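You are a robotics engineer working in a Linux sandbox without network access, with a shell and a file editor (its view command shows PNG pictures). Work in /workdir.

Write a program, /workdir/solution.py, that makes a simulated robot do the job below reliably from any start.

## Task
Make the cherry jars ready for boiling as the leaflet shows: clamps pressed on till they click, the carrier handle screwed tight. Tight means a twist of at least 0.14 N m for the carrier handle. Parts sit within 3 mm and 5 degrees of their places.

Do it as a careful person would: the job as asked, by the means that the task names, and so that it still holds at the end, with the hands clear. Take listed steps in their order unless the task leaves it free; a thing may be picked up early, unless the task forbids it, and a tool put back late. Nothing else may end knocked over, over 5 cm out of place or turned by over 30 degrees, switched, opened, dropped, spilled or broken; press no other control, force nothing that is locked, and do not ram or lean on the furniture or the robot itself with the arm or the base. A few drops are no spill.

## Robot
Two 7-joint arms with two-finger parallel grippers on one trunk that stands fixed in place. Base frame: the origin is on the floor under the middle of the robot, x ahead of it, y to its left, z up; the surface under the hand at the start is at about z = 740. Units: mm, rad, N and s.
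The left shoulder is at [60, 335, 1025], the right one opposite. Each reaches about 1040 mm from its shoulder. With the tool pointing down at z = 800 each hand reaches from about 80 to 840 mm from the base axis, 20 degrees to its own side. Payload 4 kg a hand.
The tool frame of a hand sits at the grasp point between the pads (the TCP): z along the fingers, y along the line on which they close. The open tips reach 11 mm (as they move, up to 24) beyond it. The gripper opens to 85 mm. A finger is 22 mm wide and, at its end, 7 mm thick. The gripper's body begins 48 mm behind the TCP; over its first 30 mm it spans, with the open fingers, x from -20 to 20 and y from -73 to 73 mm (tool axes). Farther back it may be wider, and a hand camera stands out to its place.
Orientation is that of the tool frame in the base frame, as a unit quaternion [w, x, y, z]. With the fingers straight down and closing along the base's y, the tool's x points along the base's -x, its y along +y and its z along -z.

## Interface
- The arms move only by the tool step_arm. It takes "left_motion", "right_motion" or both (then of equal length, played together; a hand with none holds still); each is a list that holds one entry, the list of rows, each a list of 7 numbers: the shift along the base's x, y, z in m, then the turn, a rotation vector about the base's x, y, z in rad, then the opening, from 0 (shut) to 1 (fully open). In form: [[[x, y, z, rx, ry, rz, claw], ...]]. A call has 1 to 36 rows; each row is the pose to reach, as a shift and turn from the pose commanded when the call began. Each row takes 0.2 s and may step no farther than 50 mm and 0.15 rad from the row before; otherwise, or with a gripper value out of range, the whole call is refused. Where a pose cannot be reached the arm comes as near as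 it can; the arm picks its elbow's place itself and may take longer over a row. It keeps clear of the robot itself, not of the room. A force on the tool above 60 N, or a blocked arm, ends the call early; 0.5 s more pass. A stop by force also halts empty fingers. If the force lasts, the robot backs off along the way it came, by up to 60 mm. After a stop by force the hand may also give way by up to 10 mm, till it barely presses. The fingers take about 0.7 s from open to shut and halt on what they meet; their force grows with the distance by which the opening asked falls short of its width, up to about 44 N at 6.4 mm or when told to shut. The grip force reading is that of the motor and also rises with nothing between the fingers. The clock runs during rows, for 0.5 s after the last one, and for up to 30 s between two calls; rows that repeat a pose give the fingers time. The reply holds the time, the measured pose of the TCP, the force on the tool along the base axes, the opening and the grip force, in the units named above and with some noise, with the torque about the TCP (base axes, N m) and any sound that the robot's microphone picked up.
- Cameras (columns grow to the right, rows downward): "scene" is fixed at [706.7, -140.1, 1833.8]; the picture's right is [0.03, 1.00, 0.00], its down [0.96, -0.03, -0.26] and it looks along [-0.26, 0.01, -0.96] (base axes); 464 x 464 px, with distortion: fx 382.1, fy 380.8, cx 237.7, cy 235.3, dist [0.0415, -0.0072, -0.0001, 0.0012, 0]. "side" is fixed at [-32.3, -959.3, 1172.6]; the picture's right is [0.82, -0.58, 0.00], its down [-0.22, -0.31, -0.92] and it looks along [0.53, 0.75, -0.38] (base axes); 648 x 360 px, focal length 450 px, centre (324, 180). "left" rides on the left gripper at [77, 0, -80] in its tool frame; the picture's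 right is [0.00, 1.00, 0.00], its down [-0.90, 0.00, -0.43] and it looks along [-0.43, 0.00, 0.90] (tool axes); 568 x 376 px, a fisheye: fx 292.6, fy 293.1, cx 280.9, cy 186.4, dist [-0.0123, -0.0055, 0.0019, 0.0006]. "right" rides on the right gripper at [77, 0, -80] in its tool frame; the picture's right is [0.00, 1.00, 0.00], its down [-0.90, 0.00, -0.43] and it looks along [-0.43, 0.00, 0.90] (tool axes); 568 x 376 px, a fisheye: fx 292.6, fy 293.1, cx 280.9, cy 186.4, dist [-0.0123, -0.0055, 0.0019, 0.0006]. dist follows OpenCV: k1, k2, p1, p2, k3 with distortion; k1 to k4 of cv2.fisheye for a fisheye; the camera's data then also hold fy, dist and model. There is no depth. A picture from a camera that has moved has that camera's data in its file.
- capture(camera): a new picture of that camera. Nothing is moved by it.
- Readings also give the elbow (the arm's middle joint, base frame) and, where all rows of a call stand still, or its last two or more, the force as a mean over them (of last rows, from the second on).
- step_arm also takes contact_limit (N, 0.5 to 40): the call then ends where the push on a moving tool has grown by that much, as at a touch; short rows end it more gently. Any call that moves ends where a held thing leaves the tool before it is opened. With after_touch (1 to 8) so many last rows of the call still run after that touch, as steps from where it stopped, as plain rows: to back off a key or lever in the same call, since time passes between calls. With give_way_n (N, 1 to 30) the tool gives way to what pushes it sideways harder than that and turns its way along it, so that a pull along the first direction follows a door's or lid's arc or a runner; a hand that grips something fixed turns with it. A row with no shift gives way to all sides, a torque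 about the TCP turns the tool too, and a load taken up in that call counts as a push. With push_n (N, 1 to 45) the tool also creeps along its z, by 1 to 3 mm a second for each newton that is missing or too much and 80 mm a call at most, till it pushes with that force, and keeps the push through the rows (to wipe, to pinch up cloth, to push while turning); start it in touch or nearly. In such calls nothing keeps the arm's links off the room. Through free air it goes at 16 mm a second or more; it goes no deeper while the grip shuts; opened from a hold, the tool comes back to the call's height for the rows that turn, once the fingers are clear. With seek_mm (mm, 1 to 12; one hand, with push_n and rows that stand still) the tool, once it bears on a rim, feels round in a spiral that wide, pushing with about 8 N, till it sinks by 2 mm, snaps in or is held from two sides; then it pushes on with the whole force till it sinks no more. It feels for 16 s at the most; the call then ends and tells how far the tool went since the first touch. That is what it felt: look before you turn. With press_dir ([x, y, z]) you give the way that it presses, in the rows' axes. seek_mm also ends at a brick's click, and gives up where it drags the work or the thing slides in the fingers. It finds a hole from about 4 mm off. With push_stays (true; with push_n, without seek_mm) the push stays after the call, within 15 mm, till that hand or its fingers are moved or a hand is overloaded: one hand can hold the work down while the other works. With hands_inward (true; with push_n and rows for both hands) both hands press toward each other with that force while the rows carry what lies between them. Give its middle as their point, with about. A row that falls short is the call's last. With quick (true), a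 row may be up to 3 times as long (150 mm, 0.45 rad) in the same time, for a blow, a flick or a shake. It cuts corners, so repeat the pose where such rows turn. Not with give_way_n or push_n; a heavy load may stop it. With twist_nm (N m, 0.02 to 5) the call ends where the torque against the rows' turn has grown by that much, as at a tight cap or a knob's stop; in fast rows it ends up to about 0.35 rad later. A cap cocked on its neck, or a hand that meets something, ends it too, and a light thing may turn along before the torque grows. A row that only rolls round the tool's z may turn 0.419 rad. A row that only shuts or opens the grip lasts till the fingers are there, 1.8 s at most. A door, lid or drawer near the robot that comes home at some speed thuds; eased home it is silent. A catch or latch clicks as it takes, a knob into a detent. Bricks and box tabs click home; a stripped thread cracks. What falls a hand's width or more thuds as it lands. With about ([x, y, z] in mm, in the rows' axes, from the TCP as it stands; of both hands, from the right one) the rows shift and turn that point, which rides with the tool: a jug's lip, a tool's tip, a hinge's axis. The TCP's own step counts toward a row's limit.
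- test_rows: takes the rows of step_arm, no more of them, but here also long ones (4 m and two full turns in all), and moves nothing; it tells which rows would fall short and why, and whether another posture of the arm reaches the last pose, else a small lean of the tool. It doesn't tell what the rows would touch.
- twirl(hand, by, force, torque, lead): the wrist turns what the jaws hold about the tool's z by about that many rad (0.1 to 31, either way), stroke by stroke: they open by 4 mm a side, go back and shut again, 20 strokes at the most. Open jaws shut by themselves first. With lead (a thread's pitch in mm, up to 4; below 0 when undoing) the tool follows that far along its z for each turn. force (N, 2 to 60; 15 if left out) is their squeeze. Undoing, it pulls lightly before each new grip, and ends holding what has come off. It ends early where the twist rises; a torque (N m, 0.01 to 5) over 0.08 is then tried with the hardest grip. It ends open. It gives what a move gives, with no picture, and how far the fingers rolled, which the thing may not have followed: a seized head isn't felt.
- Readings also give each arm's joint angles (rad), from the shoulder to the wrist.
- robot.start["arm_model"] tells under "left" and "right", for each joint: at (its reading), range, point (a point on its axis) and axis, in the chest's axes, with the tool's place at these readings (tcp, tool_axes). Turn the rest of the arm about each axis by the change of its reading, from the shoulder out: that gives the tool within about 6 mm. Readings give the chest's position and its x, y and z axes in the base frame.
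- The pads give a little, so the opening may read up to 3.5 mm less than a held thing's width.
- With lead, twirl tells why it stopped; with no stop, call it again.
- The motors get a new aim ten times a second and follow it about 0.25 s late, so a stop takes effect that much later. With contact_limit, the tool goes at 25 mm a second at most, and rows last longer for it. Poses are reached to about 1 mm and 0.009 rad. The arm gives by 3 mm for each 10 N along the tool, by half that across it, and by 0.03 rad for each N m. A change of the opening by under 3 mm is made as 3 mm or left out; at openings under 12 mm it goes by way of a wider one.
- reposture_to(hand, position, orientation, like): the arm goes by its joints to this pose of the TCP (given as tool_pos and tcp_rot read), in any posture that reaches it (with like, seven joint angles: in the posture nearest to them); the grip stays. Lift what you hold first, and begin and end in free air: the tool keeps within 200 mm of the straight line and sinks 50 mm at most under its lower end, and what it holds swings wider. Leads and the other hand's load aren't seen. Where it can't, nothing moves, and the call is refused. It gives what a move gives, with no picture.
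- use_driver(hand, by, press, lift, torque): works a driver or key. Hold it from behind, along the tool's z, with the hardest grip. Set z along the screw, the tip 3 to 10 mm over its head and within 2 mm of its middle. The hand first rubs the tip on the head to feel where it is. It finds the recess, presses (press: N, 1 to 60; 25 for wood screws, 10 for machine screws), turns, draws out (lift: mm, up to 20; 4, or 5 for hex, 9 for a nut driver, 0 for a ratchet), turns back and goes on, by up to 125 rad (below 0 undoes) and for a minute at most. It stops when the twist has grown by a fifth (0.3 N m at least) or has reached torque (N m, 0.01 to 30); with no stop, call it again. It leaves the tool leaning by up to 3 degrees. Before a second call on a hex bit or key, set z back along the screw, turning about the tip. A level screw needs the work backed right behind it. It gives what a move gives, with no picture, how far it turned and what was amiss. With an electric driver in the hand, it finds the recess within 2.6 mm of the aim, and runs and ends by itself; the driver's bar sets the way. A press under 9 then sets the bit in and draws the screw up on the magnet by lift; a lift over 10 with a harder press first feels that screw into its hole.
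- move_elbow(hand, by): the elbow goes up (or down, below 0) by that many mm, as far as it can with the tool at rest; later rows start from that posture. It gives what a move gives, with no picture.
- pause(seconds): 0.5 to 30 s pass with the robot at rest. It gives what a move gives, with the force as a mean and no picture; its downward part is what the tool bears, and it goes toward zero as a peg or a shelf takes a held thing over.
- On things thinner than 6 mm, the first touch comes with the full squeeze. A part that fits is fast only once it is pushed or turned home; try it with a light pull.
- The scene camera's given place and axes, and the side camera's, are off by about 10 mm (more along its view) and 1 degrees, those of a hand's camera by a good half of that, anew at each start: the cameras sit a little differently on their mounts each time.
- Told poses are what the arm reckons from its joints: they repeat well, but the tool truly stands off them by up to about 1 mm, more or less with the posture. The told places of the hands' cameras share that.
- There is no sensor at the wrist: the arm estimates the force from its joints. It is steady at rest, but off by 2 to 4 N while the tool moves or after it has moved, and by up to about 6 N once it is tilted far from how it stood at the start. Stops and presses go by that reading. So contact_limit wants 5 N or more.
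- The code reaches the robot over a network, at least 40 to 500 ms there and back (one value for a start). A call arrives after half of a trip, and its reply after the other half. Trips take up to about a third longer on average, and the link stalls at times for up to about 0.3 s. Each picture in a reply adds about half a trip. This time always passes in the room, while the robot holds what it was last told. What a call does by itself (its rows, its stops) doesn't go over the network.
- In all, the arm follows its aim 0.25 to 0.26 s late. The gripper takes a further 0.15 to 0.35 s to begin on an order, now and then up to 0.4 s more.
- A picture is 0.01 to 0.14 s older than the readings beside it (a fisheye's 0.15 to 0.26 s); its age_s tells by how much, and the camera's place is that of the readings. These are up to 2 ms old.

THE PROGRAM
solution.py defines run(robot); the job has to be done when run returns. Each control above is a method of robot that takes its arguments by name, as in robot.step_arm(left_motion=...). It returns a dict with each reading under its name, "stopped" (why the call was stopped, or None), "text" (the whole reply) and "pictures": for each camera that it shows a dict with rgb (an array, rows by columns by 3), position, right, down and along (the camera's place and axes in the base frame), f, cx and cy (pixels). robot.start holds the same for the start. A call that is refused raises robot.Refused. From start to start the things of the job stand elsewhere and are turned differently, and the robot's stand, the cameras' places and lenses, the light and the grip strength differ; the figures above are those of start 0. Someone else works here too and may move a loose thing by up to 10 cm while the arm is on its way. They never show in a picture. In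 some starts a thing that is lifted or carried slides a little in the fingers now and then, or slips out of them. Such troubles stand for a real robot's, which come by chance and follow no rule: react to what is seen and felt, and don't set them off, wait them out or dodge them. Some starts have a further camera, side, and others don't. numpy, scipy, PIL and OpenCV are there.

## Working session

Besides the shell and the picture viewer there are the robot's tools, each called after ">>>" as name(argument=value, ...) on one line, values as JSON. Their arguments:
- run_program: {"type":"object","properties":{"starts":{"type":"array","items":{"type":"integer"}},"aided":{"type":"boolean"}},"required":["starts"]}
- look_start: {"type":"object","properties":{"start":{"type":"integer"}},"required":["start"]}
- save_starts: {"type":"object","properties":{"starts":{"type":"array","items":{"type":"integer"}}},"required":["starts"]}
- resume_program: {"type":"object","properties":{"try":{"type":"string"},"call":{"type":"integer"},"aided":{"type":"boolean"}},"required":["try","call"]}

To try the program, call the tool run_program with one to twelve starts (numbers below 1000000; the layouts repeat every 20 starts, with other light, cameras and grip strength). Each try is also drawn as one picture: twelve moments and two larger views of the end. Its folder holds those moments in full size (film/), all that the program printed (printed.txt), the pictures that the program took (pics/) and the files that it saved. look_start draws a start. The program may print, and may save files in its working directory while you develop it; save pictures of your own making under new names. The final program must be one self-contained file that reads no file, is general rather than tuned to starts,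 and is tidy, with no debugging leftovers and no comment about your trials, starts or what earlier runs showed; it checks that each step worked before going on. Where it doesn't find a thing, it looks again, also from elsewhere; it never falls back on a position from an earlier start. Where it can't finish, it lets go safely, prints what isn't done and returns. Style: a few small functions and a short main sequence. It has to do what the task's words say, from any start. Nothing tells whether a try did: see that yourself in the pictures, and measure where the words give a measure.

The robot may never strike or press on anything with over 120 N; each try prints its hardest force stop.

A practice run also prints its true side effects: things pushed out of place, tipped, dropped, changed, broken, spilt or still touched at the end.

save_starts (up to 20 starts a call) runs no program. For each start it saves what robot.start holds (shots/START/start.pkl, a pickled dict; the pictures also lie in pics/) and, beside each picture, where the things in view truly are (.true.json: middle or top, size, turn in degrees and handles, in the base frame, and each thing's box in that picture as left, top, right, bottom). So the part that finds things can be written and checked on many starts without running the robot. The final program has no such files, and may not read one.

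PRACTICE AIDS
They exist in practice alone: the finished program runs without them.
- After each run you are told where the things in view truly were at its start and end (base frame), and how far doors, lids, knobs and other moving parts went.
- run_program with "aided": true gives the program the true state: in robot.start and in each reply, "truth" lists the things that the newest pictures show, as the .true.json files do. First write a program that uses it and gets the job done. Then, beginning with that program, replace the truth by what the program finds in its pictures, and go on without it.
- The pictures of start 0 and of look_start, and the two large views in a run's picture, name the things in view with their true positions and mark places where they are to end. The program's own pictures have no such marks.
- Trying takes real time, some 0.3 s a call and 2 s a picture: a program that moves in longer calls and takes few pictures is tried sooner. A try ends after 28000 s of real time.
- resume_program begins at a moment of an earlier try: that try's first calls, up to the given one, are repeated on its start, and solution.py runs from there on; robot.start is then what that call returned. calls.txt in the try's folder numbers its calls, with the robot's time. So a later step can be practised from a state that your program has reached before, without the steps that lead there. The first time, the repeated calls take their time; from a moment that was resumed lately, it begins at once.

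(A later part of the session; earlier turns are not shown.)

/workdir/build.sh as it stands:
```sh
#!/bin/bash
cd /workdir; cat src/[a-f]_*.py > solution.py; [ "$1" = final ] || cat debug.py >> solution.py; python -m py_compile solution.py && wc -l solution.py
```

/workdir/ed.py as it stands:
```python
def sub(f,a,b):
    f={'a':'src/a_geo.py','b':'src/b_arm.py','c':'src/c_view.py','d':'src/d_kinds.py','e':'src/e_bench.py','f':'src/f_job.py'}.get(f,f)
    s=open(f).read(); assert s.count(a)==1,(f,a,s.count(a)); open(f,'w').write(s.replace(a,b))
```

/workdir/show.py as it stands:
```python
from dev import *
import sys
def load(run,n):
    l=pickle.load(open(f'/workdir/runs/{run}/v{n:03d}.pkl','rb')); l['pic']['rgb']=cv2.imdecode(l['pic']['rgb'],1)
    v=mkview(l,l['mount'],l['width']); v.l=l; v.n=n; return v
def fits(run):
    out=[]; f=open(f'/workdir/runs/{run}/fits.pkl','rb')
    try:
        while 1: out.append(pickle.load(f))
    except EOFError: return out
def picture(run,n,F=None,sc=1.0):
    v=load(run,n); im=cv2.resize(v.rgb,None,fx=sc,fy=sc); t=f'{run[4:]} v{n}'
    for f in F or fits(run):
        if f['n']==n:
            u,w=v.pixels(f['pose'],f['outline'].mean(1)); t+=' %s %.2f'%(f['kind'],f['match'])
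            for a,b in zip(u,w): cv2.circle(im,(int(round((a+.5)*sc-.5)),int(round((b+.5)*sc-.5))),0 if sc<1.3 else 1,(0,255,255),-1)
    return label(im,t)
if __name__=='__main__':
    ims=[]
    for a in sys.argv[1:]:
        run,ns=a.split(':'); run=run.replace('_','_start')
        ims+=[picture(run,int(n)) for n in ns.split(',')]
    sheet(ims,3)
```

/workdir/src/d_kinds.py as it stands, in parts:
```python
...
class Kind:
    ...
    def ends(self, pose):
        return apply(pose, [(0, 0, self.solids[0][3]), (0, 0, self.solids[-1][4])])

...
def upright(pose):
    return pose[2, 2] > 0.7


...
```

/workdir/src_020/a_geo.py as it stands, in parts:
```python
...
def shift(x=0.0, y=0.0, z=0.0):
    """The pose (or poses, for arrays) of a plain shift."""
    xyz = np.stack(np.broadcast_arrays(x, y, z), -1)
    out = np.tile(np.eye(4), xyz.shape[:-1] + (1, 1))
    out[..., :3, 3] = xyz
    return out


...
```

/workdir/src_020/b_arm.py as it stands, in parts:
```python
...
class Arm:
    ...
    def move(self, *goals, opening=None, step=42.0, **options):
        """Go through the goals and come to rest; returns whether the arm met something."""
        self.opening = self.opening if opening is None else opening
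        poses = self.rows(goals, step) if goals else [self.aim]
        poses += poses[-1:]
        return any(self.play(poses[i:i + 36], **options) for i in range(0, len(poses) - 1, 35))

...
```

View /workdir/runs/020_start5/film.png

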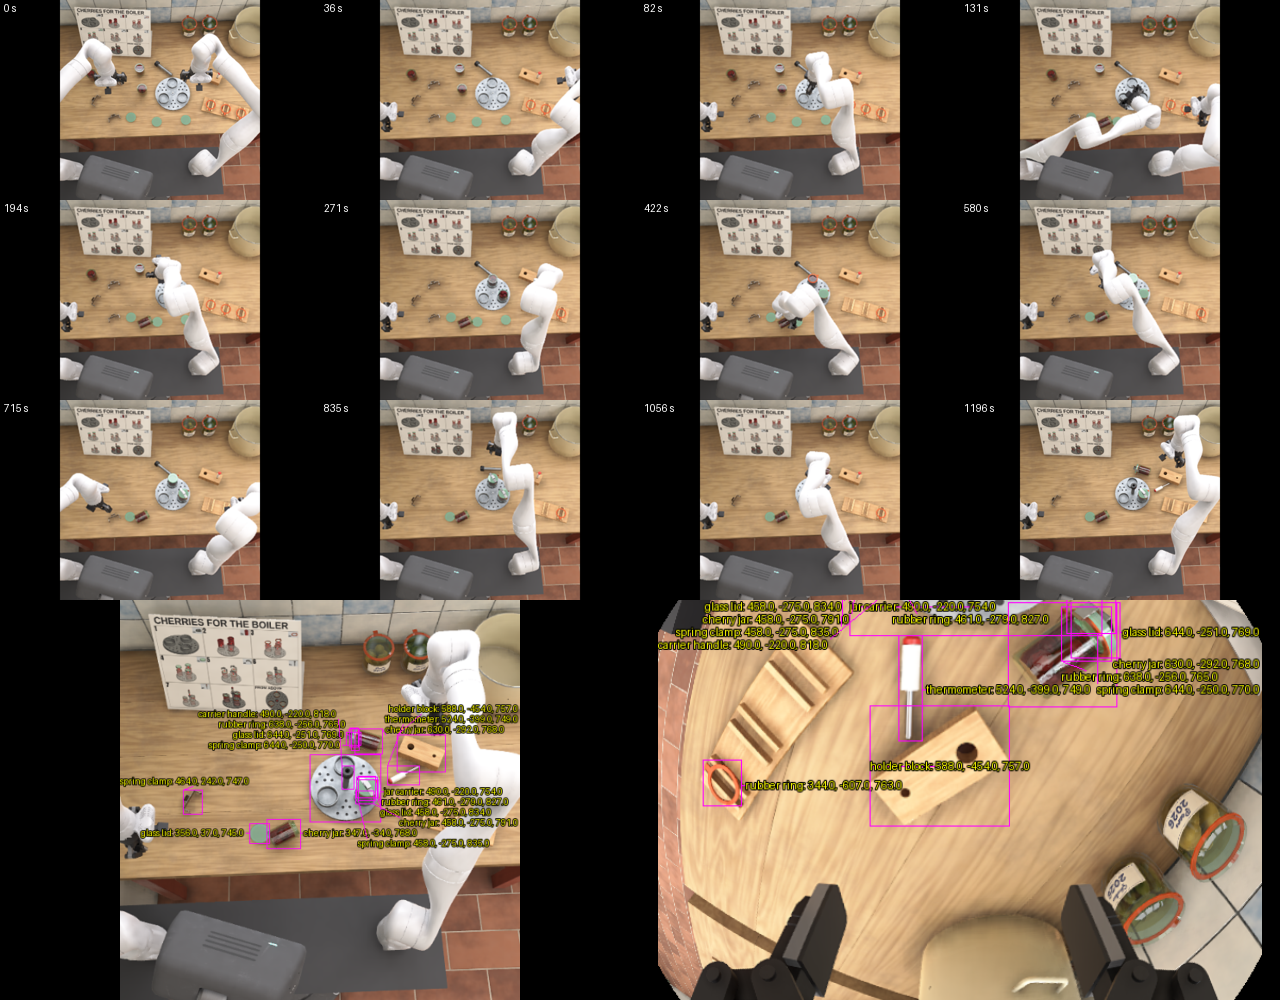

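```bash
cd /workdir && python - <<'E'
from ed import sub
sub('f','''        hang = max((pose @ grasp)[2, 3] - pose[2, 3] for pose in (part.pose, seat.pose)) + 10
''','''        hang = max(arm.load.hang(tool) for tool in (arm.aim, goal))
''')
sub('f','''    origin: np.ndarray
''','''    origin: np.ndarray

    def hang(self, tool):
        """How far below the TCP the part reaches at most, with the tool at this pose."""
        pose = tool @ inv(self.grasp)
        return tool[2, 3] - self.part.kind.ends(pose)[:, 2].min() + (10 if upright(pose) else 30)
''')
sub('f','''            arm.move(shift(z=-1.5) @ tool, step=2.5, contact_limit=5)
            if -3 < arm.pose[2, 3] - tool[2, 3] < max(3, seat.depth / 2):''','''            arm.move(shift(z=-seat.depth / 4) @ tool, step=2.5, contact_limit=5)
            if arm.pose[2, 3] - tool[2, 3] < seat.depth / 2:''')
sub('f','shift(), 5 + 2 * part.kind.slack))','shift(), 14 + part.kind.slack))')
E
grep -h "short\|unwind" runs/020_*/dbg.txt | cut -c1-170
```

```text
 148    short right (503.1 27.3 928.2 y-78 t0) (503.2 27.2 928.1 y-78 t0) ang0 [  23.   45.  -32.   69. -157.  -73.   47.] [611.   0.  71.  63.]
 148    unwind right [  23.   45.  -32.   69. -157.  -73.   47.]
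 501    short left (330.6 -293.7 796.8 y-120 t45) (330.2 -294.9 802.3 y-121 t45) ang1 [ 35.  62. -28.  78. -34.  34. 102.] [580. -64.  48.  62.]
 503    short left (330.6 -293.7 796.8 y-120 t45) (329.8 -294.9 801.9 y-121 t45) ang1 [ 35.  62. -28.  78. -34.  34. 102.] [580. -64.  48.  62.]
 504    short left (330.9 -292.7 796.8 y-120 t45) (329.8 -294.8 801.8 y-121 t45) ang1 [ 35.  62. -28.  78. -34.  34. 102.] [579. -64.  48.  62.]
 506    short left (330.9 -292.7 796.8 y-120 t45) (329.5 -294.6 801.8 y-121 t45) ang1 [ 34.  62. -28.  78. -34.  34. 102.] [579. -64.  48.  62.]
 507    short left (329.7 -293.1 796.8 y-120 t45) (329.2 -294.3 801.9 y-121 t45) ang1 [ 34.  62. -28.  78. -34.  34. 102.] [578. -65.  48.  62.]
 509    short left (329.7 -293.1 796.8 y-120 t45) (328.9 -294.1 801.7 y-120 t45) ang1 [ 35.  62. -28.  78. -34.  34. 101.] [578. -65.  48.  62.]
 510    short left (329.7 -294.4 796.8 y-120 t45) (328.9 -294.6 801.9 y-120 t45) ang0 [ 35.  62. -28.  78. -34.  34. 101.] [579. -65.  48.  62.]
 512    short left (329.7 -294.4 796.8 y-120 t45) (329.1 -295.7 801.5 y-121 t45) ang1 [ 34.  62. -29.  78. -34.  34. 102.] [579. -65.  48.  62.]
 513    short left (330.9 -294.8 796.8 y-120 t45) (329.3 -296.2 801.5 y-121 t45) ang1 [ 34.  62. -29.  78. -34.  33. 101.] [581. -64.  48.  62.]
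 516    short left (330.9 -294.8 796.8 y-120 t45) (329.1 -295.9 801.0 y-121 t45) ang1 [ 34.  62. -29.  78. -33.  33. 101.] [581. -64.  48.  62.]
 516    short left (331.7 -293.7 796.8 y-120 t45) (329.2 -295.4 801.0 y-121 t45) ang1 [ 34.  62. -29.  78. -33.  34. 101.] [580. -64.  48.  62.]
 518    short left (331.7 -293.7 796.8 y-120 t45) (329.3 -295.7 801.0 y-121 t45) ang1 [ 34.  62. -28.  78. -33.  34. 101.] [580. -64.  48.  62.]
 520    short left (332.0 -291.9 796.8 y-120 t45) (329.5 -294.6 801.1 y-121 t45) ang1 [ 34.  62. -28.  77. -33.  34. 101.] [579. -64.  48.  62.]
 522    short left (332.0 -291.9 796.8 y-120 t45) (329.9 -293.9 801.4 y-122 t45) ang1 [ 34.  62. -29.  78. -33.  33. 101.] [579. -64.  48.  62.]
 523    short left (330.1 -291.5 796.8 y-120 t45) (329.0 -293.4 801.1 y-121 t45) ang1 [ 34.  62. -29.  78. -33.  33. 101.] [578. -65.  48.  61.]
 525    short left (330.1 -291.5 796.8 y-120 t45) (328.7 -292.5 801.6 y-121 t45) ang1 [ 34.  62. -29.  78. -32.  34. 100.] [578. -65.  48.  61.]
 526    short left (328.5 -292.7 796.8 y-120 t45) (328.6 -292.8 801.7 y-120 t45) ang0 [ 34.  62. -29.  78. -32.  34. 100.] [577. -65.  48.  61.]
 528    short left (328.5 -292.7 796.8 y-120 t45) (328.8 -293.8 800.9 y-121 t45) ang1 [ 34.  62. -30.  78. -32.  33. 101.] [577. -65.  48.  61.]
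 529    short left (328.5 -294.7 796.8 y-120 t45) (328.8 -295.5 800.9 y-121 t45) ang1 [ 34.  62. -30.  78. -32.  32. 101.] [579. -65.  48.  62.]
 531    short left (328.5 -294.7 796.8 y-120 t45) (328.5 -295.5 800.3 y-121 t45) ang1 [ 34.  62. -30.  78. -32.  33. 101.] [579. -65.  48.  62.]
 532    short left (330.1 -296.0 796.8 y-120 t45) (328.9 -296.4 801.0 y-121 t45) ang1 [ 34.  62. -29.  78. -32.  33. 100.] [581. -64.  48.  62.]
 534    short left (330.1 -296.0 796.8 y-120 t45) (328.6 -296.1 801.0 y-121 t45) ang1 [ 34.  63. -29.  77. -32.  34. 100.] [581. -64.  48.  62.]
 535    short left (332.0 -295.5 796.8 y-120 t45) (329.1 -296.2 801.1 y-121 t45) ang1 [ 34.  63. -29.  77. -31.  34. 100.] [582. -64.  48.  62.]
 538    short left (332.0 -295.5 796.8 y-120 t45) (329.2 -297.3 801.1 y-121 t45) ang1 [ 34.  63. -30.  77. -32.  33. 100.] [582. -64.  48.  62.]
 538    short left (332.9 -293.7 796.8 y-120 t45) (329.4 -296.0 801.3 y-121 t45) ang1 [ 34.  63. -30.  77. -31.  34. 100.] [581. -64.  48.  62.]
 540    short left (332.9 -293.7 796.8 y-120 t45) (329.4 -296.0 801.6 y-121 t45) ang1 [ 34.  63. -30.  77. -31.  34. 100.] [581. -64.  48.  62.]
 397    short right (322.3 -119.9 794.7 y34 t12) (319.8 -117.7 800.7 y35 t12) ang2 [ 40.  34.   4. 115.  -6.  43.   3.] [410.   1.  43. 177.]
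```

```bash
cd /workdir && awk '$1>=497 && $1<=510' runs/020_start3/joints.txt | cut -c1-130; sed -n '1,3p' runs/020_start3/calls.txt; awk '$0 ~ /50[01]\.[0-9]/' runs/020_start3/calls.txt | head -5 | cut -c1-300; echo; awk '$1>=630 && $1<=645' runs/020_start5/joints.txt | cut -c1-130; python show.py 020_3:87 020_5:83,89
```

```text
 497 left (326.7 -292.5 921.0 y-107 t39) [ 44.  43. -17.  82. -33.  36.  76.] w22.0 [ 3. -3. -1.]
 498 left (331.2 -293.4 921.9 y-120 t45) [ 35.  51. -26.  74. -32.  46.  91.] w22.0 [ 1. -3.  0.]
 499 left (331.2 -293.3 921.5 y-120 t45) [ 36.  51. -26.  74. -32.  46.  91.] w22.0 [ 0. -2. -0.]
 501 left (330.2 -294.9 802.3 y-121 t45) [ 35.  62. -28.  78. -34.  34. 102.] w22.0 [-2. -3.  7.]
 502 left (330.2 -295.4 800.8 y-122 t45) [ 35.  62. -28.  78. -34.  33. 102.] w22.0 [ 2. -3.  0.]
 503 left (329.8 -294.9 801.9 y-121 t45) [ 35.  62. -28.  78. -34.  34. 102.] w22.0 [-3. -4.  5.]
 504 left (329.8 -294.8 801.8 y-121 t45) [ 35.  62. -28.  78. -34.  34. 102.] w22.0 [-4. -4.  5.]
 505 left (330.3 -295.3 800.8 y-122 t45) [ 35.  62. -28.  78. -34.  33. 102.] w22.0 [-1. -2.  1.]
 506 left (329.5 -294.6 801.8 y-121 t45) [ 34.  62. -28.  78. -34.  34. 102.] w22.0 [-3. -2.  5.]
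 507 left (329.2 -294.3 801.9 y-121 t45) [ 34.  62. -28.  78. -34.  34. 102.] w22.0 [-1. -2.  5.]
 508 left (329.1 -294.6 801.5 y-121 t45) [ 34.  62. -29.  78. -34.  34. 102.] w22.0 [-2. -4.  2.]
 509 left (328.9 -294.1 801.7 y-120 t45) [ 35.  62. -28.  78. -34.  34. 101.] w22.0 [-5. -4.  8.]
 510 left (328.9 -294.6 801.9 y-120 t45) [ 35.  62. -28.  78. -34.  34. 101.] w22.0 [-4. -1.  8.]
1 2.5 s move_elbow
2 5.8 s step_arm
3 6.8 s step_arm
356 500.7 s step_arm

 630 left (527.7 -58.3 921.7 y29 t38) [ 69.  46.  22.  76.  26.  59. -97.] w22.0 [ 0.  1. -3.]
 631 left (540.4 -74.0 921.1 y30 t45) [  73.   51.   26.   72.   29.   61. -101.] w22.0 [-2.  1. -3.]
 632 left (540.0 -74.3 921.2 y30 t45) [  73.   51.   26.   72.   29.   61. -101.] w22.0 [-1.  1. -3.]
 634 left (540.6 -74.3 795.7 y30 t44) [  73.   61.   26.   75.   28.   49. -109.] w22.0 [-1.  0. -3.]
 636 left (540.5 -74.9 790.7 y30 t44) [  73.   62.   26.   75.   28.   49. -110.] w22.0 [-1.  0. -4.]
 637 left (540.7 -74.0 796.6 y30 t44) [  73.   61.   26.   75.   28.   50. -109.] w22.0 [-1.  1. -4.]
 638 left (540.6 -72.6 796.0 y30 t44) [  73.   61.   26.   75.   28.   50. -109.] w22.0 [ 0.  1. -4.]
 640 left (540.8 -73.4 790.8 y30 t44) [  73.   62.   26.   75.   28.   49. -109.] w22.0 [-1.  1. -3.]
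 641 left (540.7 -73.1 795.8 y30 t44) [  73.   61.   26.   75.   28.   50. -109.] w22.0 [-1.  1. -4.]
 642 left (539.8 -73.9 796.7 y30 t44) [  73.   61.   26.   75.   28.   50. -109.] w22.0 [-0.  1. -3.]
 644 left (539.7 -74.0 790.7 y30 t44) [  73.   62.   26.   75.   28.   49. -110.] w22.0 [-1.  0. -2.]
 645 left (539.7 -73.5 795.7 y30 t44) [  73.   61.   26.   75.   28.   50. -109.] w22.0 [-1.  2. -4.]
```

View /workdir/v/a.png

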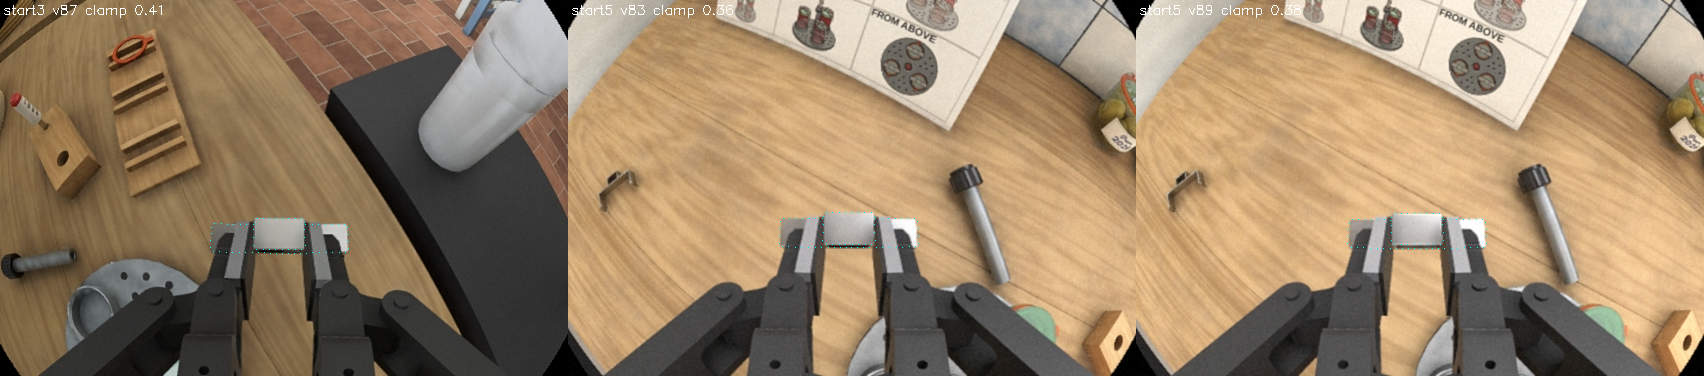

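```bash
cd /workdir && python - <<'E'
from ed import sub
sub('b','''    finger += [(0, half + 10, tip - 36, 13), (0, half + 10, tip - 60, 20)]
''','''    finger += [(0, half + 10, tip - 36, 13), (0, half + 10, tip - 60, 20)]
    finger += [(0, 42 + 0.27 * width, -38 - 0.3 * width, 10), (0, 55 + 0.08 * width, -64 - 0.27 * width, 11)]
''')
E
export OMP_NUM_THREADS=1; python t10.py 'range(10)' > o1 2>&1 & python t10.py 'range(10,20)' > o2 2>&1; wait; cat o1 o2 | cut -c1-120
```

```text
0 [0.  2.2 1.2]  Jr Jr Jr15 Rr12 Rr12 Rr Lr Lr Lr12 Cll45r Cl20l45r Cll45r Hr41r Tr 18.2s
1 [2.1 0.  1.2]  Jr Jlr Jr15 Rr12 Rr12 Rr12 Lr Lr Lr12 Cl45r Cl20l45r Cl20l45r Hrr41r Tr 14.8s
2 [1.3 0.  1.8]  Jr Jr Jr Rr12 Rr12 Rr12 Lr12 Lr12 Ll12r Cl45r Cr45r Cl20r45r Hrr41r Tr 15.4s
3 [inf 0.  0.5]  Jr Jr Jr Rr12 Rr Rr Lr Lr12 Ll12r Cll45r Cr45r Crl45r Hrr41r Tr 18.2s
4 [3.4 0.  1.1]  Jr Jr Jr Rr12 Rr12 Rr12 Lr Lr12 Ll12r Cl45r Cl45r Cl45r Hr41r Tr 14.5s
5 [3.4 0.  1.1]  Jr Jr Jr30 Rr12 Rr12 Rr12 Lr12 Lr12 Lr Clr45r Cl45r Clr45r Hrl41r Tr 17.4s
6 [inf  0.  1.]  Jr Jr Jr15 Rr Rr Rr Lr Lr Lr12 Cr45r Cl20l45r Cll45r Hrr41r Tr 17.9s
7 [inf 0.3 0.1]  Jr Jr Jr15 Rr Rr Rr Lr Lr Lr12 Cll45r Cll45r Cll45r Hrl41r Tr 23.7s
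8 [inf 6.8 5.9]  Jr15 Jr15 Jr Rr24 Rr Rr Lr12 Lr Llr Cr45r15 Crl45r Clr45r Hr41r Tr15 18.7s
9 [0.  inf 0.6]  Jr15 Jr30 Jlr Rr Rr Rr Lr Lr12 Ll12r Cll45r Cll45r Cll45r Hr15r41r Tr 17.6s
10 [inf  0.  1.]  Jr15 Jr15 Jr15 Rr Rr Rr Lr Lr Llr Cl45r Cl45r Cl45r Hr15r41r Tr 14.2s
11 [0.3 inf 1.5]  Jr Jr Jr15 Rr12 Rr Rr Lr Lr Ll12r Cll45r Cl20l45r Clr45r Hr41r Tr 18.4s
12 [inf 1.4 1.4]  Jr Jr15 Jlr Rr12 Rr Rr Lr12 Lr Lr12 Cl45r Cr45r Cl45r Hrl41r Tr 18.9s
13 [inf 0.  0.4]  Jr Jr Jr15 Rr24 Rr24 Rr12 Lr Lr Lr12 Cll45r Cll45r Cl45r Hrl41r Tr 16.4s
14 [2.5 0.  1.3]  Jr Jr Jr Rr12 Rr Rr Ll12r Llr Llr Crl45r Cll45r Cl45r Hrr41r Tr 14.9s
15 [inf 0.  0.6]  Jr Jr Jr15 Rr12 Rr Rr Lr12 Lr Lr12 Cl45r Cll45r Cl45r Hr41r Tr 19.6s
16 [inf 0.  0.5]  Jr Jr Jr30 Rr Rr Rr Lr Lr Ll12r Crl45r Cl45r Cr45r Hrl41r Tr 15.6s
17 [2.9 0.  1.5]  Jr Jr Jr15 Rr12 Rr Rr Lr12 Lr12 Ll12r Crl45r Cl45r Cll45r Hr41r Tr 19.1s
18 [0.  1.  3.1]  Jr Jr15 Jr30 Rr Rr Rr Lr Lr Lr12 Cr45r Cl45r Cl45r Hr41r Tr 14.2s
19 [1.3 0.  1.8]  Jr Jr Jr15 Rr Rr Rr Lr12 Lr Lr12 Cll45r Cl45r Cr45r Hr41r Tr 14.2s
```

```bash
cd /workdir && ./build.sh && python -m pyflakes solution.py 2>/dev/null | head
```

```text
1231 solution.py
```

>>> run_program(starts=[31,32,35,36,37,38,39,40])

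```text
start 31: the program ran to its end; ended at 1125 s after 603 calls; force stops 0; side effects: none; picture: runs/021_start31/film.png
truly, at the start (base frame, mm): jar carrier middle [414.0, -240.0, 754.0], turned 179.0 degrees; cherry jar middle [668.0, -65.0, 781.0], turned 79.0 degrees; rubber ring middle [386.0, -492.0, 763.0], turned -67.0 degrees; glass lid middle [418.0, -53.0, 745.0], turned -6.0 degrees; cherry jar middle [528.0, -12.0, 781.0], turned -92.0 degrees; rubber ring middle [421.0, -575.0, 763.0], turned -67.0 degrees; glass lid middle [426.0, 78.0, 745.0], turned 53.0 degrees; cherry jar middle [580.0, 122.0, 781.0], turned 14.0 degrees; rubber ring middle [457.0, -657.0, 763.0], turned -67.0 degrees; glass lid middle [314.0, 258.0, 745.0], turned 119.0 degrees; thermometer middle [646.0, -512.0, 798.0], turned -76.0 degrees; spring clamp middle [300.0, -64.0, 747.0], turned -153.0 degrees; spring clamp middle [325.0, 123.0, 747.0], turned -63.0 degrees; spring clamp middle [561.0, 211.0, 747.0], turned 97.0 degrees; carrier handle middle [651.0, -261.0, 754.0], turned 134.0 degrees
truly, at the end (base frame, mm): jar carrier middle [413.0, -238.0, 754.0], turned 179.0 degrees; cherry jar middle [468.0, -208.0, 791.0], turned -73.0 degrees; rubber ring middle [411.0, -306.0, 827.0], turned -1.0 degrees; glass lid middle [410.0, -301.0, 834.0], turned 71.0 degrees; cherry jar middle [411.0, -302.0, 791.0], turned -4.0 degrees; rubber ring middle [469.0, -203.0, 827.0], turned 179.0 degrees; glass lid middle [469.0, -208.0, 834.0], turned 145.0 degrees; cherry jar middle [357.0, -206.0, 791.0], turned -133.0 degrees; rubber ring middle [358.0, -201.0, 827.0], turned 179.0 degrees; glass lid middle [357.0, -206.0, 834.0], turned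 -62.0 degrees; thermometer middle [413.0, -238.0, 883.0], turned 14.0 degrees; spring clamp middle [411.0, -302.0, 835.0], turned 179.0 degrees; spring clamp middle [468.0, -208.0, 835.0], turned 179.0 degrees; spring clamp middle [357.0, -206.0, 835.0], turned -1.0 degrees; carrier handle middle [413.0, -238.0, 818.0], turned -22.0 degrees; holder block middle [636.0, -474.0, 757.0], turned -76.0 degrees
Setback: the handle does not go into its place.
The jars are ready for boiling.

start 32: the program ran to its end; ended at 826 s after 484 calls; force stops 0; side effects: none; picture: runs/021_start32/film.png
truly, at the start (base frame, mm): jar carrier middle [678.0, -347.0, 754.0], turned 92.0 degrees; cherry jar middle [601.0, -177.0, 781.0], turned -127.0 degrees; rubber ring middle [398.0, -492.0, 763.0], turned -93.0 degrees; glass lid middle [349.0, -86.0, 745.0], turned 54.0 degrees; cherry jar middle [387.0, 134.0, 781.0], turned -155.0 degrees; rubber ring middle [394.0, -582.0, 763.0], turned -93.0 degrees; glass lid middle [333.0, 13.0, 745.0], turned -74.0 degrees; cherry jar middle [386.0, 248.0, 781.0], turned -165.0 degrees; rubber ring middle [389.0, -671.0, 763.0], turned -93.0 degrees; glass lid middle [485.0, 179.0, 745.0], turned 150.0 degrees; thermometer middle [601.0, -618.0, 798.0], turned -98.0 degrees; spring clamp middle [337.0, -200.0, 747.0], turned 53.0 degrees; spring clamp middle [548.0, -64.0, 747.0], turned -74.0 degrees; spring clamp middle [505.0, 98.0, 747.0], turned -173.0 degrees; carrier handle middle [473.0, -198.0, 753.0], turned 72.0 degrees; holder block middle [606.0, -578.0, 757.0], turned -98.0 degrees
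truly, at the end (base frame, mm): jar carrier middle [678.0, -347.0, 754.0], turned 92.0 degrees; cherry jar middle [712.0, -400.0, 791.0], turned 1.0 degrees; rubber ring middle [715.0, -405.0, 827.0], turned 32.0 degrees; glass lid middle [713.0, -400.0, 834.0], turned 105.0 degrees; cherry jar middle [709.0, -291.0, 791.0], turned 30.0 degrees; rubber ring middle [706.0, -285.0, 827.0], turned -148.0 degrees; glass lid middle [709.0, -291.0, 834.0], turned -15.0 degrees; cherry jar middle [616.0, -349.0, 791.0], turned 80.0 degrees; rubber ring middle [613.0, -345.0, 827.0], turned -148.0 degrees; glass lid middle [615.0, -350.0, 834.0], turned -96.0 degrees; thermometer middle [679.0, -347.0, 883.0], turned -70.0 degrees; spring clamp middle [709.0, -291.0, 835.0], turned -148.0 degrees; spring clamp middle [712.0, -400.0, 835.0], turned -148.0 degrees; spring clamp middle [616.0, -349.0, 835.0], turned -148.0 degrees; carrier handle middle [678.0, -347.0, 818.0], turned 157.0 degrees; preserving jar middle [910.0, -390.0, 796.0], turned -83.0 degrees
Setback: the thermometer is not where it was.
The jars are ready for boiling.

start 35: the program ran to its end; ended at 795 s after 468 calls; force stops 0; side effects: none; picture: runs/021_start35/film.png
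truly, at the start (base frame, mm): jar carrier middle [526.0, -287.0, 754.0], turned 81.0 degrees; cherry jar middle [418.0, 95.0, 781.0], turned -144.0 degrees; rubber ring middle [337.0, -495.0, 763.0], turned -75.0 degrees; glass lid middle [623.0, 116.0, 745.0], turned -5.0 degrees; cherry jar middle [548.0, -100.0, 781.0], turned -47.0 degrees; rubber ring middle [361.0, -582.0, 763.0], turned -75.0 degrees; glass lid middle [626.0, 1.0, 745.0], turned -17.0 degrees; cherry jar middle [472.0, 227.0, 781.0], turned 145.0 degrees; rubber ring middle [385.0, -668.0, 763.0], turned -75.0 degrees; glass lid middle [340.0, -115.0, 745.0], turned -168.0 degrees; thermometer middle [609.0, -611.0, 798.0], turned -86.0 degrees; spring clamp middle [363.0, -205.0, 747.0], turned 99.0 degrees; spring clamp middle [446.0, -116.0, 747.0], turned 165.0 degrees; spring clamp middle [371.0, 223.0, 747.0], turned -32.0 degrees; carrier handle middle [297.0, -336.0, 754.0], turned -135.0 degrees; ring board middle [366.0, -580.0, 751.0], turned -75.0 degrees
truly, at the end (base frame, mm): jar carrier middle [526.0, -287.0, 754.0], turned 81.0 degrees; cherry jar middle [567.0, -238.0, 791.0], turned -71.0 degrees; rubber ring middle [549.0, -352.0, 827.0], turned 21.0 degrees; glass lid middle [464.0, -276.0, 834.0], turned -72.0 degrees; cherry jar middle [548.0, -347.0, 791.0], turned 63.0 degrees; rubber ring middle [565.0, -233.0, 827.0], turned -159.0 degrees; glass lid middle [566.0, -238.0, 834.0], turned -169.0 degrees; cherry jar middle [464.0, -277.0, 791.0], turned -126.0 degrees; rubber ring middle [462.0, -272.0, 827.0], turned -160.0 degrees; glass lid middle [548.0, -346.0, 834.0], turned 95.0 degrees; thermometer middle [526.0, -287.0, 883.0], turned -24.0 degrees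; spring clamp middle [567.0, -238.0, 835.0], turned 20.0 degrees; spring clamp middle [548.0, -347.0, 835.0], turned -160.0 degrees; spring clamp middle [464.0, -277.0, 835.0], turned -159.0 degrees; carrier handle middle [526.0, -287.0, 818.0], turned 179.0 degrees; holder block middle [606.0, -571.0, 757.0], turned -86.0 degrees
The jars are ready for boiling.

start 36: the program ran to its end; ended at 932 s after 518 calls; force stops 0; side effects: none; picture: runs/021_start36/film.png
truly, at the start (base frame, mm): jar carrier middle [565.0, -214.0, 754.0], turned -83.0 degrees; cherry jar middle [377.0, -131.0, 781.0], turned 156.0 degrees; rubber ring middle [517.0, -418.0, 763.0], turned -81.0 degrees; glass lid middle [469.0, -18.0, 745.0], turned -8.0 degrees; cherry jar middle [618.0, 64.0, 781.0], turned -165.0 degrees; rubber ring middle [531.0, -507.0, 763.0], turned -81.0 degrees; glass lid middle [504.0, 98.0, 745.0], turned -78.0 degrees; cherry jar middle [659.0, 232.0, 781.0], turned -94.0 degrees; rubber ring middle [545.0, -595.0, 763.0], turned -81.0 degrees; glass lid middle [421.0, 323.0, 745.0], turned -60.0 degrees; thermometer middle [726.0, -474.0, 798.0], turned -90.0 degrees; spring clamp middle [348.0, 22.0, 747.0], turned -92.0 degrees; spring clamp middle [529.0, 200.0, 747.0], turned -31.0 degrees; spring clamp middle [418.0, 204.0, 747.0], turned 45.0 degrees; carrier handle middle [388.0, -385.0, 753.0], turned -73.0 degrees
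truly, at the end (base frame, mm): jar carrier middle [565.0, -214.0, 754.0], turned -83.0 degrees; cherry jar middle [528.0, -162.0, 791.0], turned 146.0 degrees; rubber ring middle [525.0, -157.0, 827.0], turned -144.0 degrees; glass lid middle [528.0, -161.0, 834.0], turned -18.0 degrees; cherry jar middle [541.0, -272.0, 791.0], turned -66.0 degrees; rubber ring middle [543.0, -276.0, 827.0], turned 37.0 degrees; glass lid middle [541.0, -272.0, 834.0], turned -116.0 degrees; cherry jar middle [628.0, -207.0, 791.0], turned -69.0 degrees; rubber ring middle [631.0, -212.0, 827.0], turned 36.0 degrees; glass lid middle [628.0, -208.0, 834.0], turned -8.0 degrees; thermometer middle [566.0, -214.0, 883.0], turned 22.0 degrees; spring clamp middle [528.0, -162.0, 835.0], turned 37.0 degrees; spring clamp middle [541.0, -272.0, 835.0], turned 38.0 degrees; spring clamp middle [628.0, -207.0, 835.0], turned -144.0 degrees; carrier handle middle [565.0, -214.0, 818.0], turned -62.0 degrees; holder block middle [726.0, -434.0, 757.0], turned -90.0 degrees
The jars are ready for boiling.

start 37: the program ran to its end; ended at 1366 s after 813 calls; force stops 0; side effects: none; picture: runs/021_start37/film.png
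truly, at the start (base frame, mm): jar carrier middle [461.0, -256.0, 754.0], turned -101.0 degrees; cherry jar middle [641.0, -276.0, 781.0], turned -104.0 degrees; rubber ring middle [382.0, -495.0, 763.0], turned -83.0 degrees; glass lid middle [289.0, -191.0, 745.0], turned -86.0 degrees; cherry jar middle [660.0, -169.0, 781.0], turned -95.0 degrees; rubber ring middle [393.0, -585.0, 763.0], turned -83.0 degrees; glass lid middle [328.0, 233.0, 745.0], turned 134.0 degrees; cherry jar middle [503.0, 244.0, 781.0], turned -53.0 degrees; rubber ring middle [404.0, -674.0, 763.0], turned -83.0 degrees; glass lid middle [627.0, 128.0, 745.0], turned -159.0 degrees; thermometer middle [544.0, -520.0, 798.0], turned -101.0 degrees; spring clamp middle [596.0, -28.0, 747.0], turned -56.0 degrees; spring clamp middle [379.0, 24.0, 747.0], turned -121.0 degrees; spring clamp middle [425.0, 119.0, 747.0], turned -145.0 degrees; carrier handle middle [753.0, -339.0, 753.0], turned -133.0 degrees; holder block middle [552.0, -481.0, 757.0], turned -101.0 degrees
truly, at the end (base frame, mm): jar carrier middle [461.0, -256.0, 754.0], turned -101.0 degrees; cherry jar middle [439.0, -196.0, 791.0], turned -110.0 degrees; rubber ring middle [437.0, -191.0, 827.0], turned -158.0 degrees; glass lid middle [439.0, -196.0, 834.0], turned 162.0 degrees; cherry jar middle [419.0, -304.0, 791.0], turned 1.0 degrees; rubber ring middle [421.0, -309.0, 827.0], turned 19.0 degrees; glass lid middle [525.0, -266.0, 834.0], turned 8.0 degrees; cherry jar middle [525.0, -267.0, 791.0], turned -72.0 degrees; rubber ring middle [527.0, -273.0, 827.0], turned 19.0 degrees; glass lid middle [420.0, -304.0, 834.0], turned 70.0 degrees; thermometer middle [462.0, -255.0, 883.0], turned -88.0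 degrees; spring clamp middle [419.0, -304.0, 835.0], turned -161.0 degrees; spring clamp middle [439.0, -196.0, 835.0], turned 22.0 degrees; spring clamp middle [525.0, -267.0, 835.0], turned 19.0 degrees; carrier handle middle [461.0, -256.0, 818.0], turned -20.0 degrees; holder block middle [552.0, -481.0, 757.0], turned -101.0 degrees
Setback: the right hand was stopped in row 7 (right hand): the held thing left the tool; the commanded pose is now the measured one.
Setback: the fingers met something on their way to the clamp.
Setback: the fingers met something on their way to the clamp.
Setback: the fingers met something on their way to the clamp.
Setback: the fingers met something on their way to the clamp.
Setback: the fingers met something on their way to the clamp.
Setback: the fingers met something on their way to the clamp.
Setback: the fingers met something on their way to the clamp.
The jars are ready for boiling.

start 38: the program ran to its end; ended at 791 s after 446 calls; force stops 0; side effects: none; picture: runs/021_start38/film.png
truly, at the start (base frame, mm): jar carrier middle [632.0, -213.0, 754.0], turned -163.0 degrees; cherry jar middle [706.0, -25.0, 781.0], turned -121.0 degrees; rubber ring middle [501.0, -458.0, 763.0], turned -104.0 degrees; glass lid middle [467.0, 4.0, 745.0], turned -90.0 degrees; cherry jar middle [612.0, -14.0, 781.0], turned -83.0 degrees; rubber ring middle [479.0, -545.0, 763.0], turned -104.0 degrees; glass lid middle [495.0, 211.0, 745.0], turned 84.0 degrees; cherry jar middle [712.0, 217.0, 781.0], turned 135.0 degrees; rubber ring middle [457.0, -632.0, 763.0], turned -104.0 degrees; glass lid middle [498.0, 102.0, 745.0], turned -117.0 degrees; thermometer middle [654.0, -540.0, 798.0], turned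 -97.0 degrees; spring clamp middle [421.0, -78.0, 747.0], turned 26.0 degrees; spring clamp middle [388.0, 78.0, 747.0], turned 115.0 degrees; spring clamp middle [621.0, 78.0, 747.0], turned 163.0 degrees; carrier handle middle [775.0, -430.0, 754.0], turned 0.0 degrees; holder block middle [659.0, -500.0, 757.0], turned -97.0 degrees
truly, at the end (base frame, mm): jar carrier middle [631.0, -213.0, 754.0], turned -163.0 degrees; cherry jar middle [651.0, -274.0, 791.0], turned 136.0 degrees; rubber ring middle [653.0, -279.0, 827.0], turned 18.0 degrees; glass lid middle [651.0, -275.0, 834.0], turned 62.0 degrees; cherry jar middle [676.0, -166.0, 791.0], turned 27.0 degrees; rubber ring middle [674.0, -161.0, 827.0], turned -163.0 degrees; glass lid middle [569.0, -200.0, 834.0], turned -107.0 degrees; cherry jar middle [568.0, -199.0, 791.0], turned 27.0 degrees; rubber ring middle [567.0, -193.0, 827.0], turned -163.0 degrees; glass lid middle [676.0, -167.0, 834.0], turned -14.0 degrees; thermometer middle [632.0, -212.0, 883.0], turned 32.0 degrees; spring clamp middle [651.0, -274.0, 835.0], turned -163.0 degrees; spring clamp middle [568.0, -199.0, 835.0], turned 17.0 degrees; spring clamp middle [676.0, -166.0, 835.0], turned -163.0 degrees; carrier handle middle [631.0, -213.0, 818.0], turned -93.0 degrees; holder block middle [659.0, -500.0, 757.0], turned -97.0 degrees
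The jars are ready for boiling.

start 39: the program ran to its end; ended at 836 s after 437 calls; force stops 0; side effects: none; picture: runs/021_start39/film.png
truly, at the start (base frame, mm): jar carrier middle [509.0, -176.0, 754.0], turned -96.0 degrees; cherry jar middle [481.0, -10.0, 781.0], turned 85.0 degrees; rubber ring middle [483.0, -379.0, 763.0], turned -108.0 degrees; glass lid middle [644.0, 25.0, 745.0], turned -157.0 degrees; cherry jar middle [515.0, 131.0, 781.0], turned 54.0 degrees; rubber ring middle [456.0, -464.0, 763.0], turned -108.0 degrees; glass lid middle [323.0, -169.0, 745.0], turned 73.0 degrees; cherry jar middle [678.0, 136.0, 781.0], turned -137.0 degrees; rubber ring middle [428.0, -550.0, 763.0], turned -108.0 degrees; glass lid middle [394.0, 125.0, 745.0], turned -23.0 degrees; thermometer middle [627.0, -441.0, 798.0], turned -89.0 degrees; spring clamp middle [326.0, -51.0, 747.0], turned -74.0 degrees; spring clamp middle [276.0, 47.0, 747.0], turned 51.0 degrees; spring clamp middle [393.0, 218.0, 747.0], turned 5.0 degrees; carrier handle middle [311.0, -311.0, 754.0], turned 175.0 degrees; holder block middle [626.0, -401.0, 757.0], turned -89.0 degrees
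truly, at the end (base frame, mm): jar carrier middle [509.0, -176.0, 754.0], turned -96.0 degrees; cherry jar middle [485.0, -118.0, 791.0], turned 97.0 degrees; rubber ring middle [482.0, -114.0, 827.0], turned -156.0 degrees; glass lid middle [472.0, -227.0, 834.0], turned -26.0 degrees; cherry jar middle [472.0, -228.0, 791.0], turned 85.0 degrees; rubber ring middle [474.0, -232.0, 827.0], turned 24.0 degrees; glass lid middle [485.0, -119.0, 834.0], turned -5.0 degrees; cherry jar middle [572.0, -183.0, 791.0], turned -126.0 degrees; rubber ring middle [574.0, -188.0, 827.0], turned 23.0 degrees; glass lid middle [571.0, -184.0, 834.0], turned 15.0 degrees; thermometer middle [510.0, -176.0, 883.0], turned -66.0 degrees; spring clamp middle [485.0, -118.0, 835.0], turned 24.0 degrees; spring clamp middle [472.0, -228.0, 835.0], turned 24.0 degrees; spring clamp middle [572.0, -183.0, 835.0], turned 23.0 degrees; carrier handle middle [509.0, -176.0, 818.0], turned 107.0 degrees; holder block middle [626.0, -401.0, 757.0], turned -90.0 degrees
The jars are ready for boiling.

start 40: the program ran to its end; ended at 1047 s after 636 calls; force stops 0; side effects: none; picture: runs/021_start40/film.png
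truly, at the start (base frame, mm): jar carrier middle [454.0, -205.0, 754.0], turned 21.0 degrees; cherry jar middle [532.0, 22.0, 781.0], turned 64.0 degrees; rubber ring middle [309.0, -451.0, 763.0], turned -75.0 degrees; glass lid middle [590.0, 245.0, 745.0], turned -19.0 degrees; cherry jar middle [654.0, -105.0, 781.0], turned 173.0 degrees; rubber ring middle [333.0, -538.0, 763.0], turned -75.0 degrees; glass lid middle [631.0, 7.0, 745.0], turned -151.0 degrees; cherry jar middle [664.0, 116.0, 781.0], turned -96.0 degrees; rubber ring middle [356.0, -625.0, 763.0], turned -75.0 degrees; glass lid middle [395.0, 56.0, 745.0], turned -76.0 degrees; thermometer middle [568.0, -533.0, 798.0], turned -116.0 degrees; spring clamp middle [252.0, -136.0, 747.0], turned -115.0 degrees; spring clamp middle [319.0, 108.0, 747.0], turned -79.0 degrees; spring clamp middle [430.0, 187.0, 747.0], turned -78.0 degrees; carrier handle middle [705.0, -335.0, 754.0], turned 28.0 degrees; holder block middle [586.0, -497.0, 757.0], turned -116.0 degrees
truly, at the end (base frame, mm): jar carrier middle [454.0, -205.0, 754.0], turned 21.0 degrees; cherry jar middle [431.0, -147.0, 791.0], turned 100.0 degrees; rubber ring middle [428.0, -141.0, 827.0], turned -159.0 degrees; glass lid middle [515.0, -215.0, 834.0], turned -92.0 degrees; cherry jar middle [415.0, -255.0, 791.0], turned -76.0 degrees; rubber ring middle [416.0, -259.0, 827.0], turned 21.0 degrees; glass lid middle [415.0, -255.0, 834.0], turned -161.0 degrees; cherry jar middle [516.0, -215.0, 791.0], turned -80.0 degrees; rubber ring middle [518.0, -220.0, 827.0], turned 16.0 degrees; glass lid middle [430.0, -147.0, 834.0], turned -113.0 degrees; thermometer middle [568.0, -533.0, 798.0], turned -116.0 degrees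; spring clamp middle [431.0, -147.0, 835.0], turned -159.0 degrees; spring clamp middle [415.0, -255.0, 835.0], turned 21.0 degrees; spring clamp middle [516.0, -215.0, 835.0], turned 16.0 degrees; carrier handle middle [705.0, -335.0, 754.0], turned 28.0 degrees; holder block middle [586.0, -497.0, 757.0], turned -116.0 degrees
Setback: the fingers met something on their way to the handle.
Setback: the fingers met something on their way to the handle.
Setback: the fingers met something on their way to the handle.
Setback: the fingers met something on their way to the handle.
Setback: the fingers met something on their way to the handle.
Setback: the fingers met something on their way to the handle.
Setback: the fingers met something on their way to the handle.
Setback: the fingers met something on their way to the handle.
Given up: nothing helped with the handle. Not in place: handle, thermometer.
```

```bash
cd /workdir && grep "check \(ring\|clamp\)" runs/021_start40/dbg.txt | cut -c1-120; awk '/install handle/{p=1} p' runs/021_start40/dbg.txt | head -32 | cut -c1-140
```

```text
 198   v35 check ring (428.9 -145.4 826.5 y111 t0) m0.86 d [ 1.1 -0.3  0.5] [ 0.1 -0.2 -0.1]
 232   v41 check ring (412.0 -255.3 825.9 y-69 t2) m0.81 d [-0.5 -0.3 -0.1] [-1.6 -0.9 -0.3]
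 267   v47 check ring (516.4 -215.2 825.9 y-69 t1) m0.83 d [-0.2  0.4 -0.1] [-0.3 -0.8 -0.1]
 467   v74 check clamp (430.1 -147.9 818.0 y20 t0) m0.59 d [-0.1 -1.   0. ] [ 0.   0.  -0.7]
 587   v85 check clamp (413.8 -253.9 818.0 y21 t0) m0.60 d [1.1 1.4 0. ] [0.  0.  0.4]
 700   v96 check clamp (515.2 -213.9 818.0 y21 t0) m0.55 d [-0.2  1.2  0. ] [ 0.   0.  -0.1]
 700 install handle(742.8 -382.4 748.8 y131 t86) seat(452.3 -205.3 754.0 y21 t0)
 700 take right handle(742.8 -382.4 748.8 y131 t86)  
 705   v97 look handle (746.4 -383.3 748.8 y131 t86) m0.54 d [ 3.6 -0.9 -0. ] [0. 0. 0.]
 707   v98 look handle (747.4 -383.7 748.8 y131 t86) m0.52 d [ 0.7 -0.7  0. ] [0.  0.  0.4]
 710    ! right (660.8 -283.4 778.1 y131 t40) w50.0 [-1.  1.  1.] row 8 (right hand): touch
 710 SETBACK the fingers met something on their way to the handle
 710 let_go
 712 find_again handle(747.4 -383.7 748.8 y131 t86) 
 724   v99,100 tri handle (746.1 -383.1 748.8 y131 t86) m0.53
 724 install handle(746.1 -383.1 748.8 y131 t86) seat(452.3 -205.3 754.0 y21 t0)
 724 take right handle(746.1 -383.1 748.8 y131 t86)  
 737   v101 look handle (746.6 -383.3 748.8 y131 t86) m0.52 d [ 0.5 -0.2  0. ] [-0. -0. -0.]
 739   v102 look handle (747.1 -383.1 748.8 y131 t86) m0.56 d [ 0.3  0.  -0. ] [-0.   0.   0.3]
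 742    ! right (660.6 -282.3 778.4 y131 t41) w50.0 [-1.  0.  3.] row 8 (right hand): touch
 742 SETBACK the fingers met something on their way to the handle
 742 let_go
 744 find_again handle(747.1 -383.1 748.8 y131 t86) 
 754   v103,104 tri handle (746.0 -382.6 748.8 y131 t86) m0.60
 754 install handle(746.0 -382.6 748.8 y131 t86) seat(452.3 -205.3 754.0 y21 t0)
 754 take right handle(746.0 -382.6 748.8 y131 t86)  
 770   v105 look handle (746.8 -383.3 748.8 y131 t86) m0.54 d [ 0.6 -0.8 -0. ] [ 0.  -0.   0.2]
 772   v106 look handle (747.7 -383.4 748.8 y131 t86) m0.55 d [ 0.6 -0.3  0. ] [0.  0.  0.2]
 774    ! right (660.8 -283.9 779.1 y132 t41) w50.0 [-1.  1.  2.] row 8 (right hand): touch
 774 SETBACK the fingers met something on their way to the handle
 774 let_go
 777 find_again handle(747.7 -383.4 748.8 y131 t86) 
 777 survey   
 825    handle (744.3 -382.3 748.8 y131 t86)
 833   v115,116 tri handle (746.0 -382.1 748.8 y131 t86) m0.48
 833 install handle(746.0 -382.1 748.8 y131 t86) seat(452.3 -205.3 754.0 y21 t0)
 833 take right handle(746.0 -382.1 748.8 y131 t86)  
 847   v117 look handle (746.6 -383.4 748.8 y131 t86) m0.50 d [ 0.9 -1.   0. ] [-0.   0.  -0.3]
```

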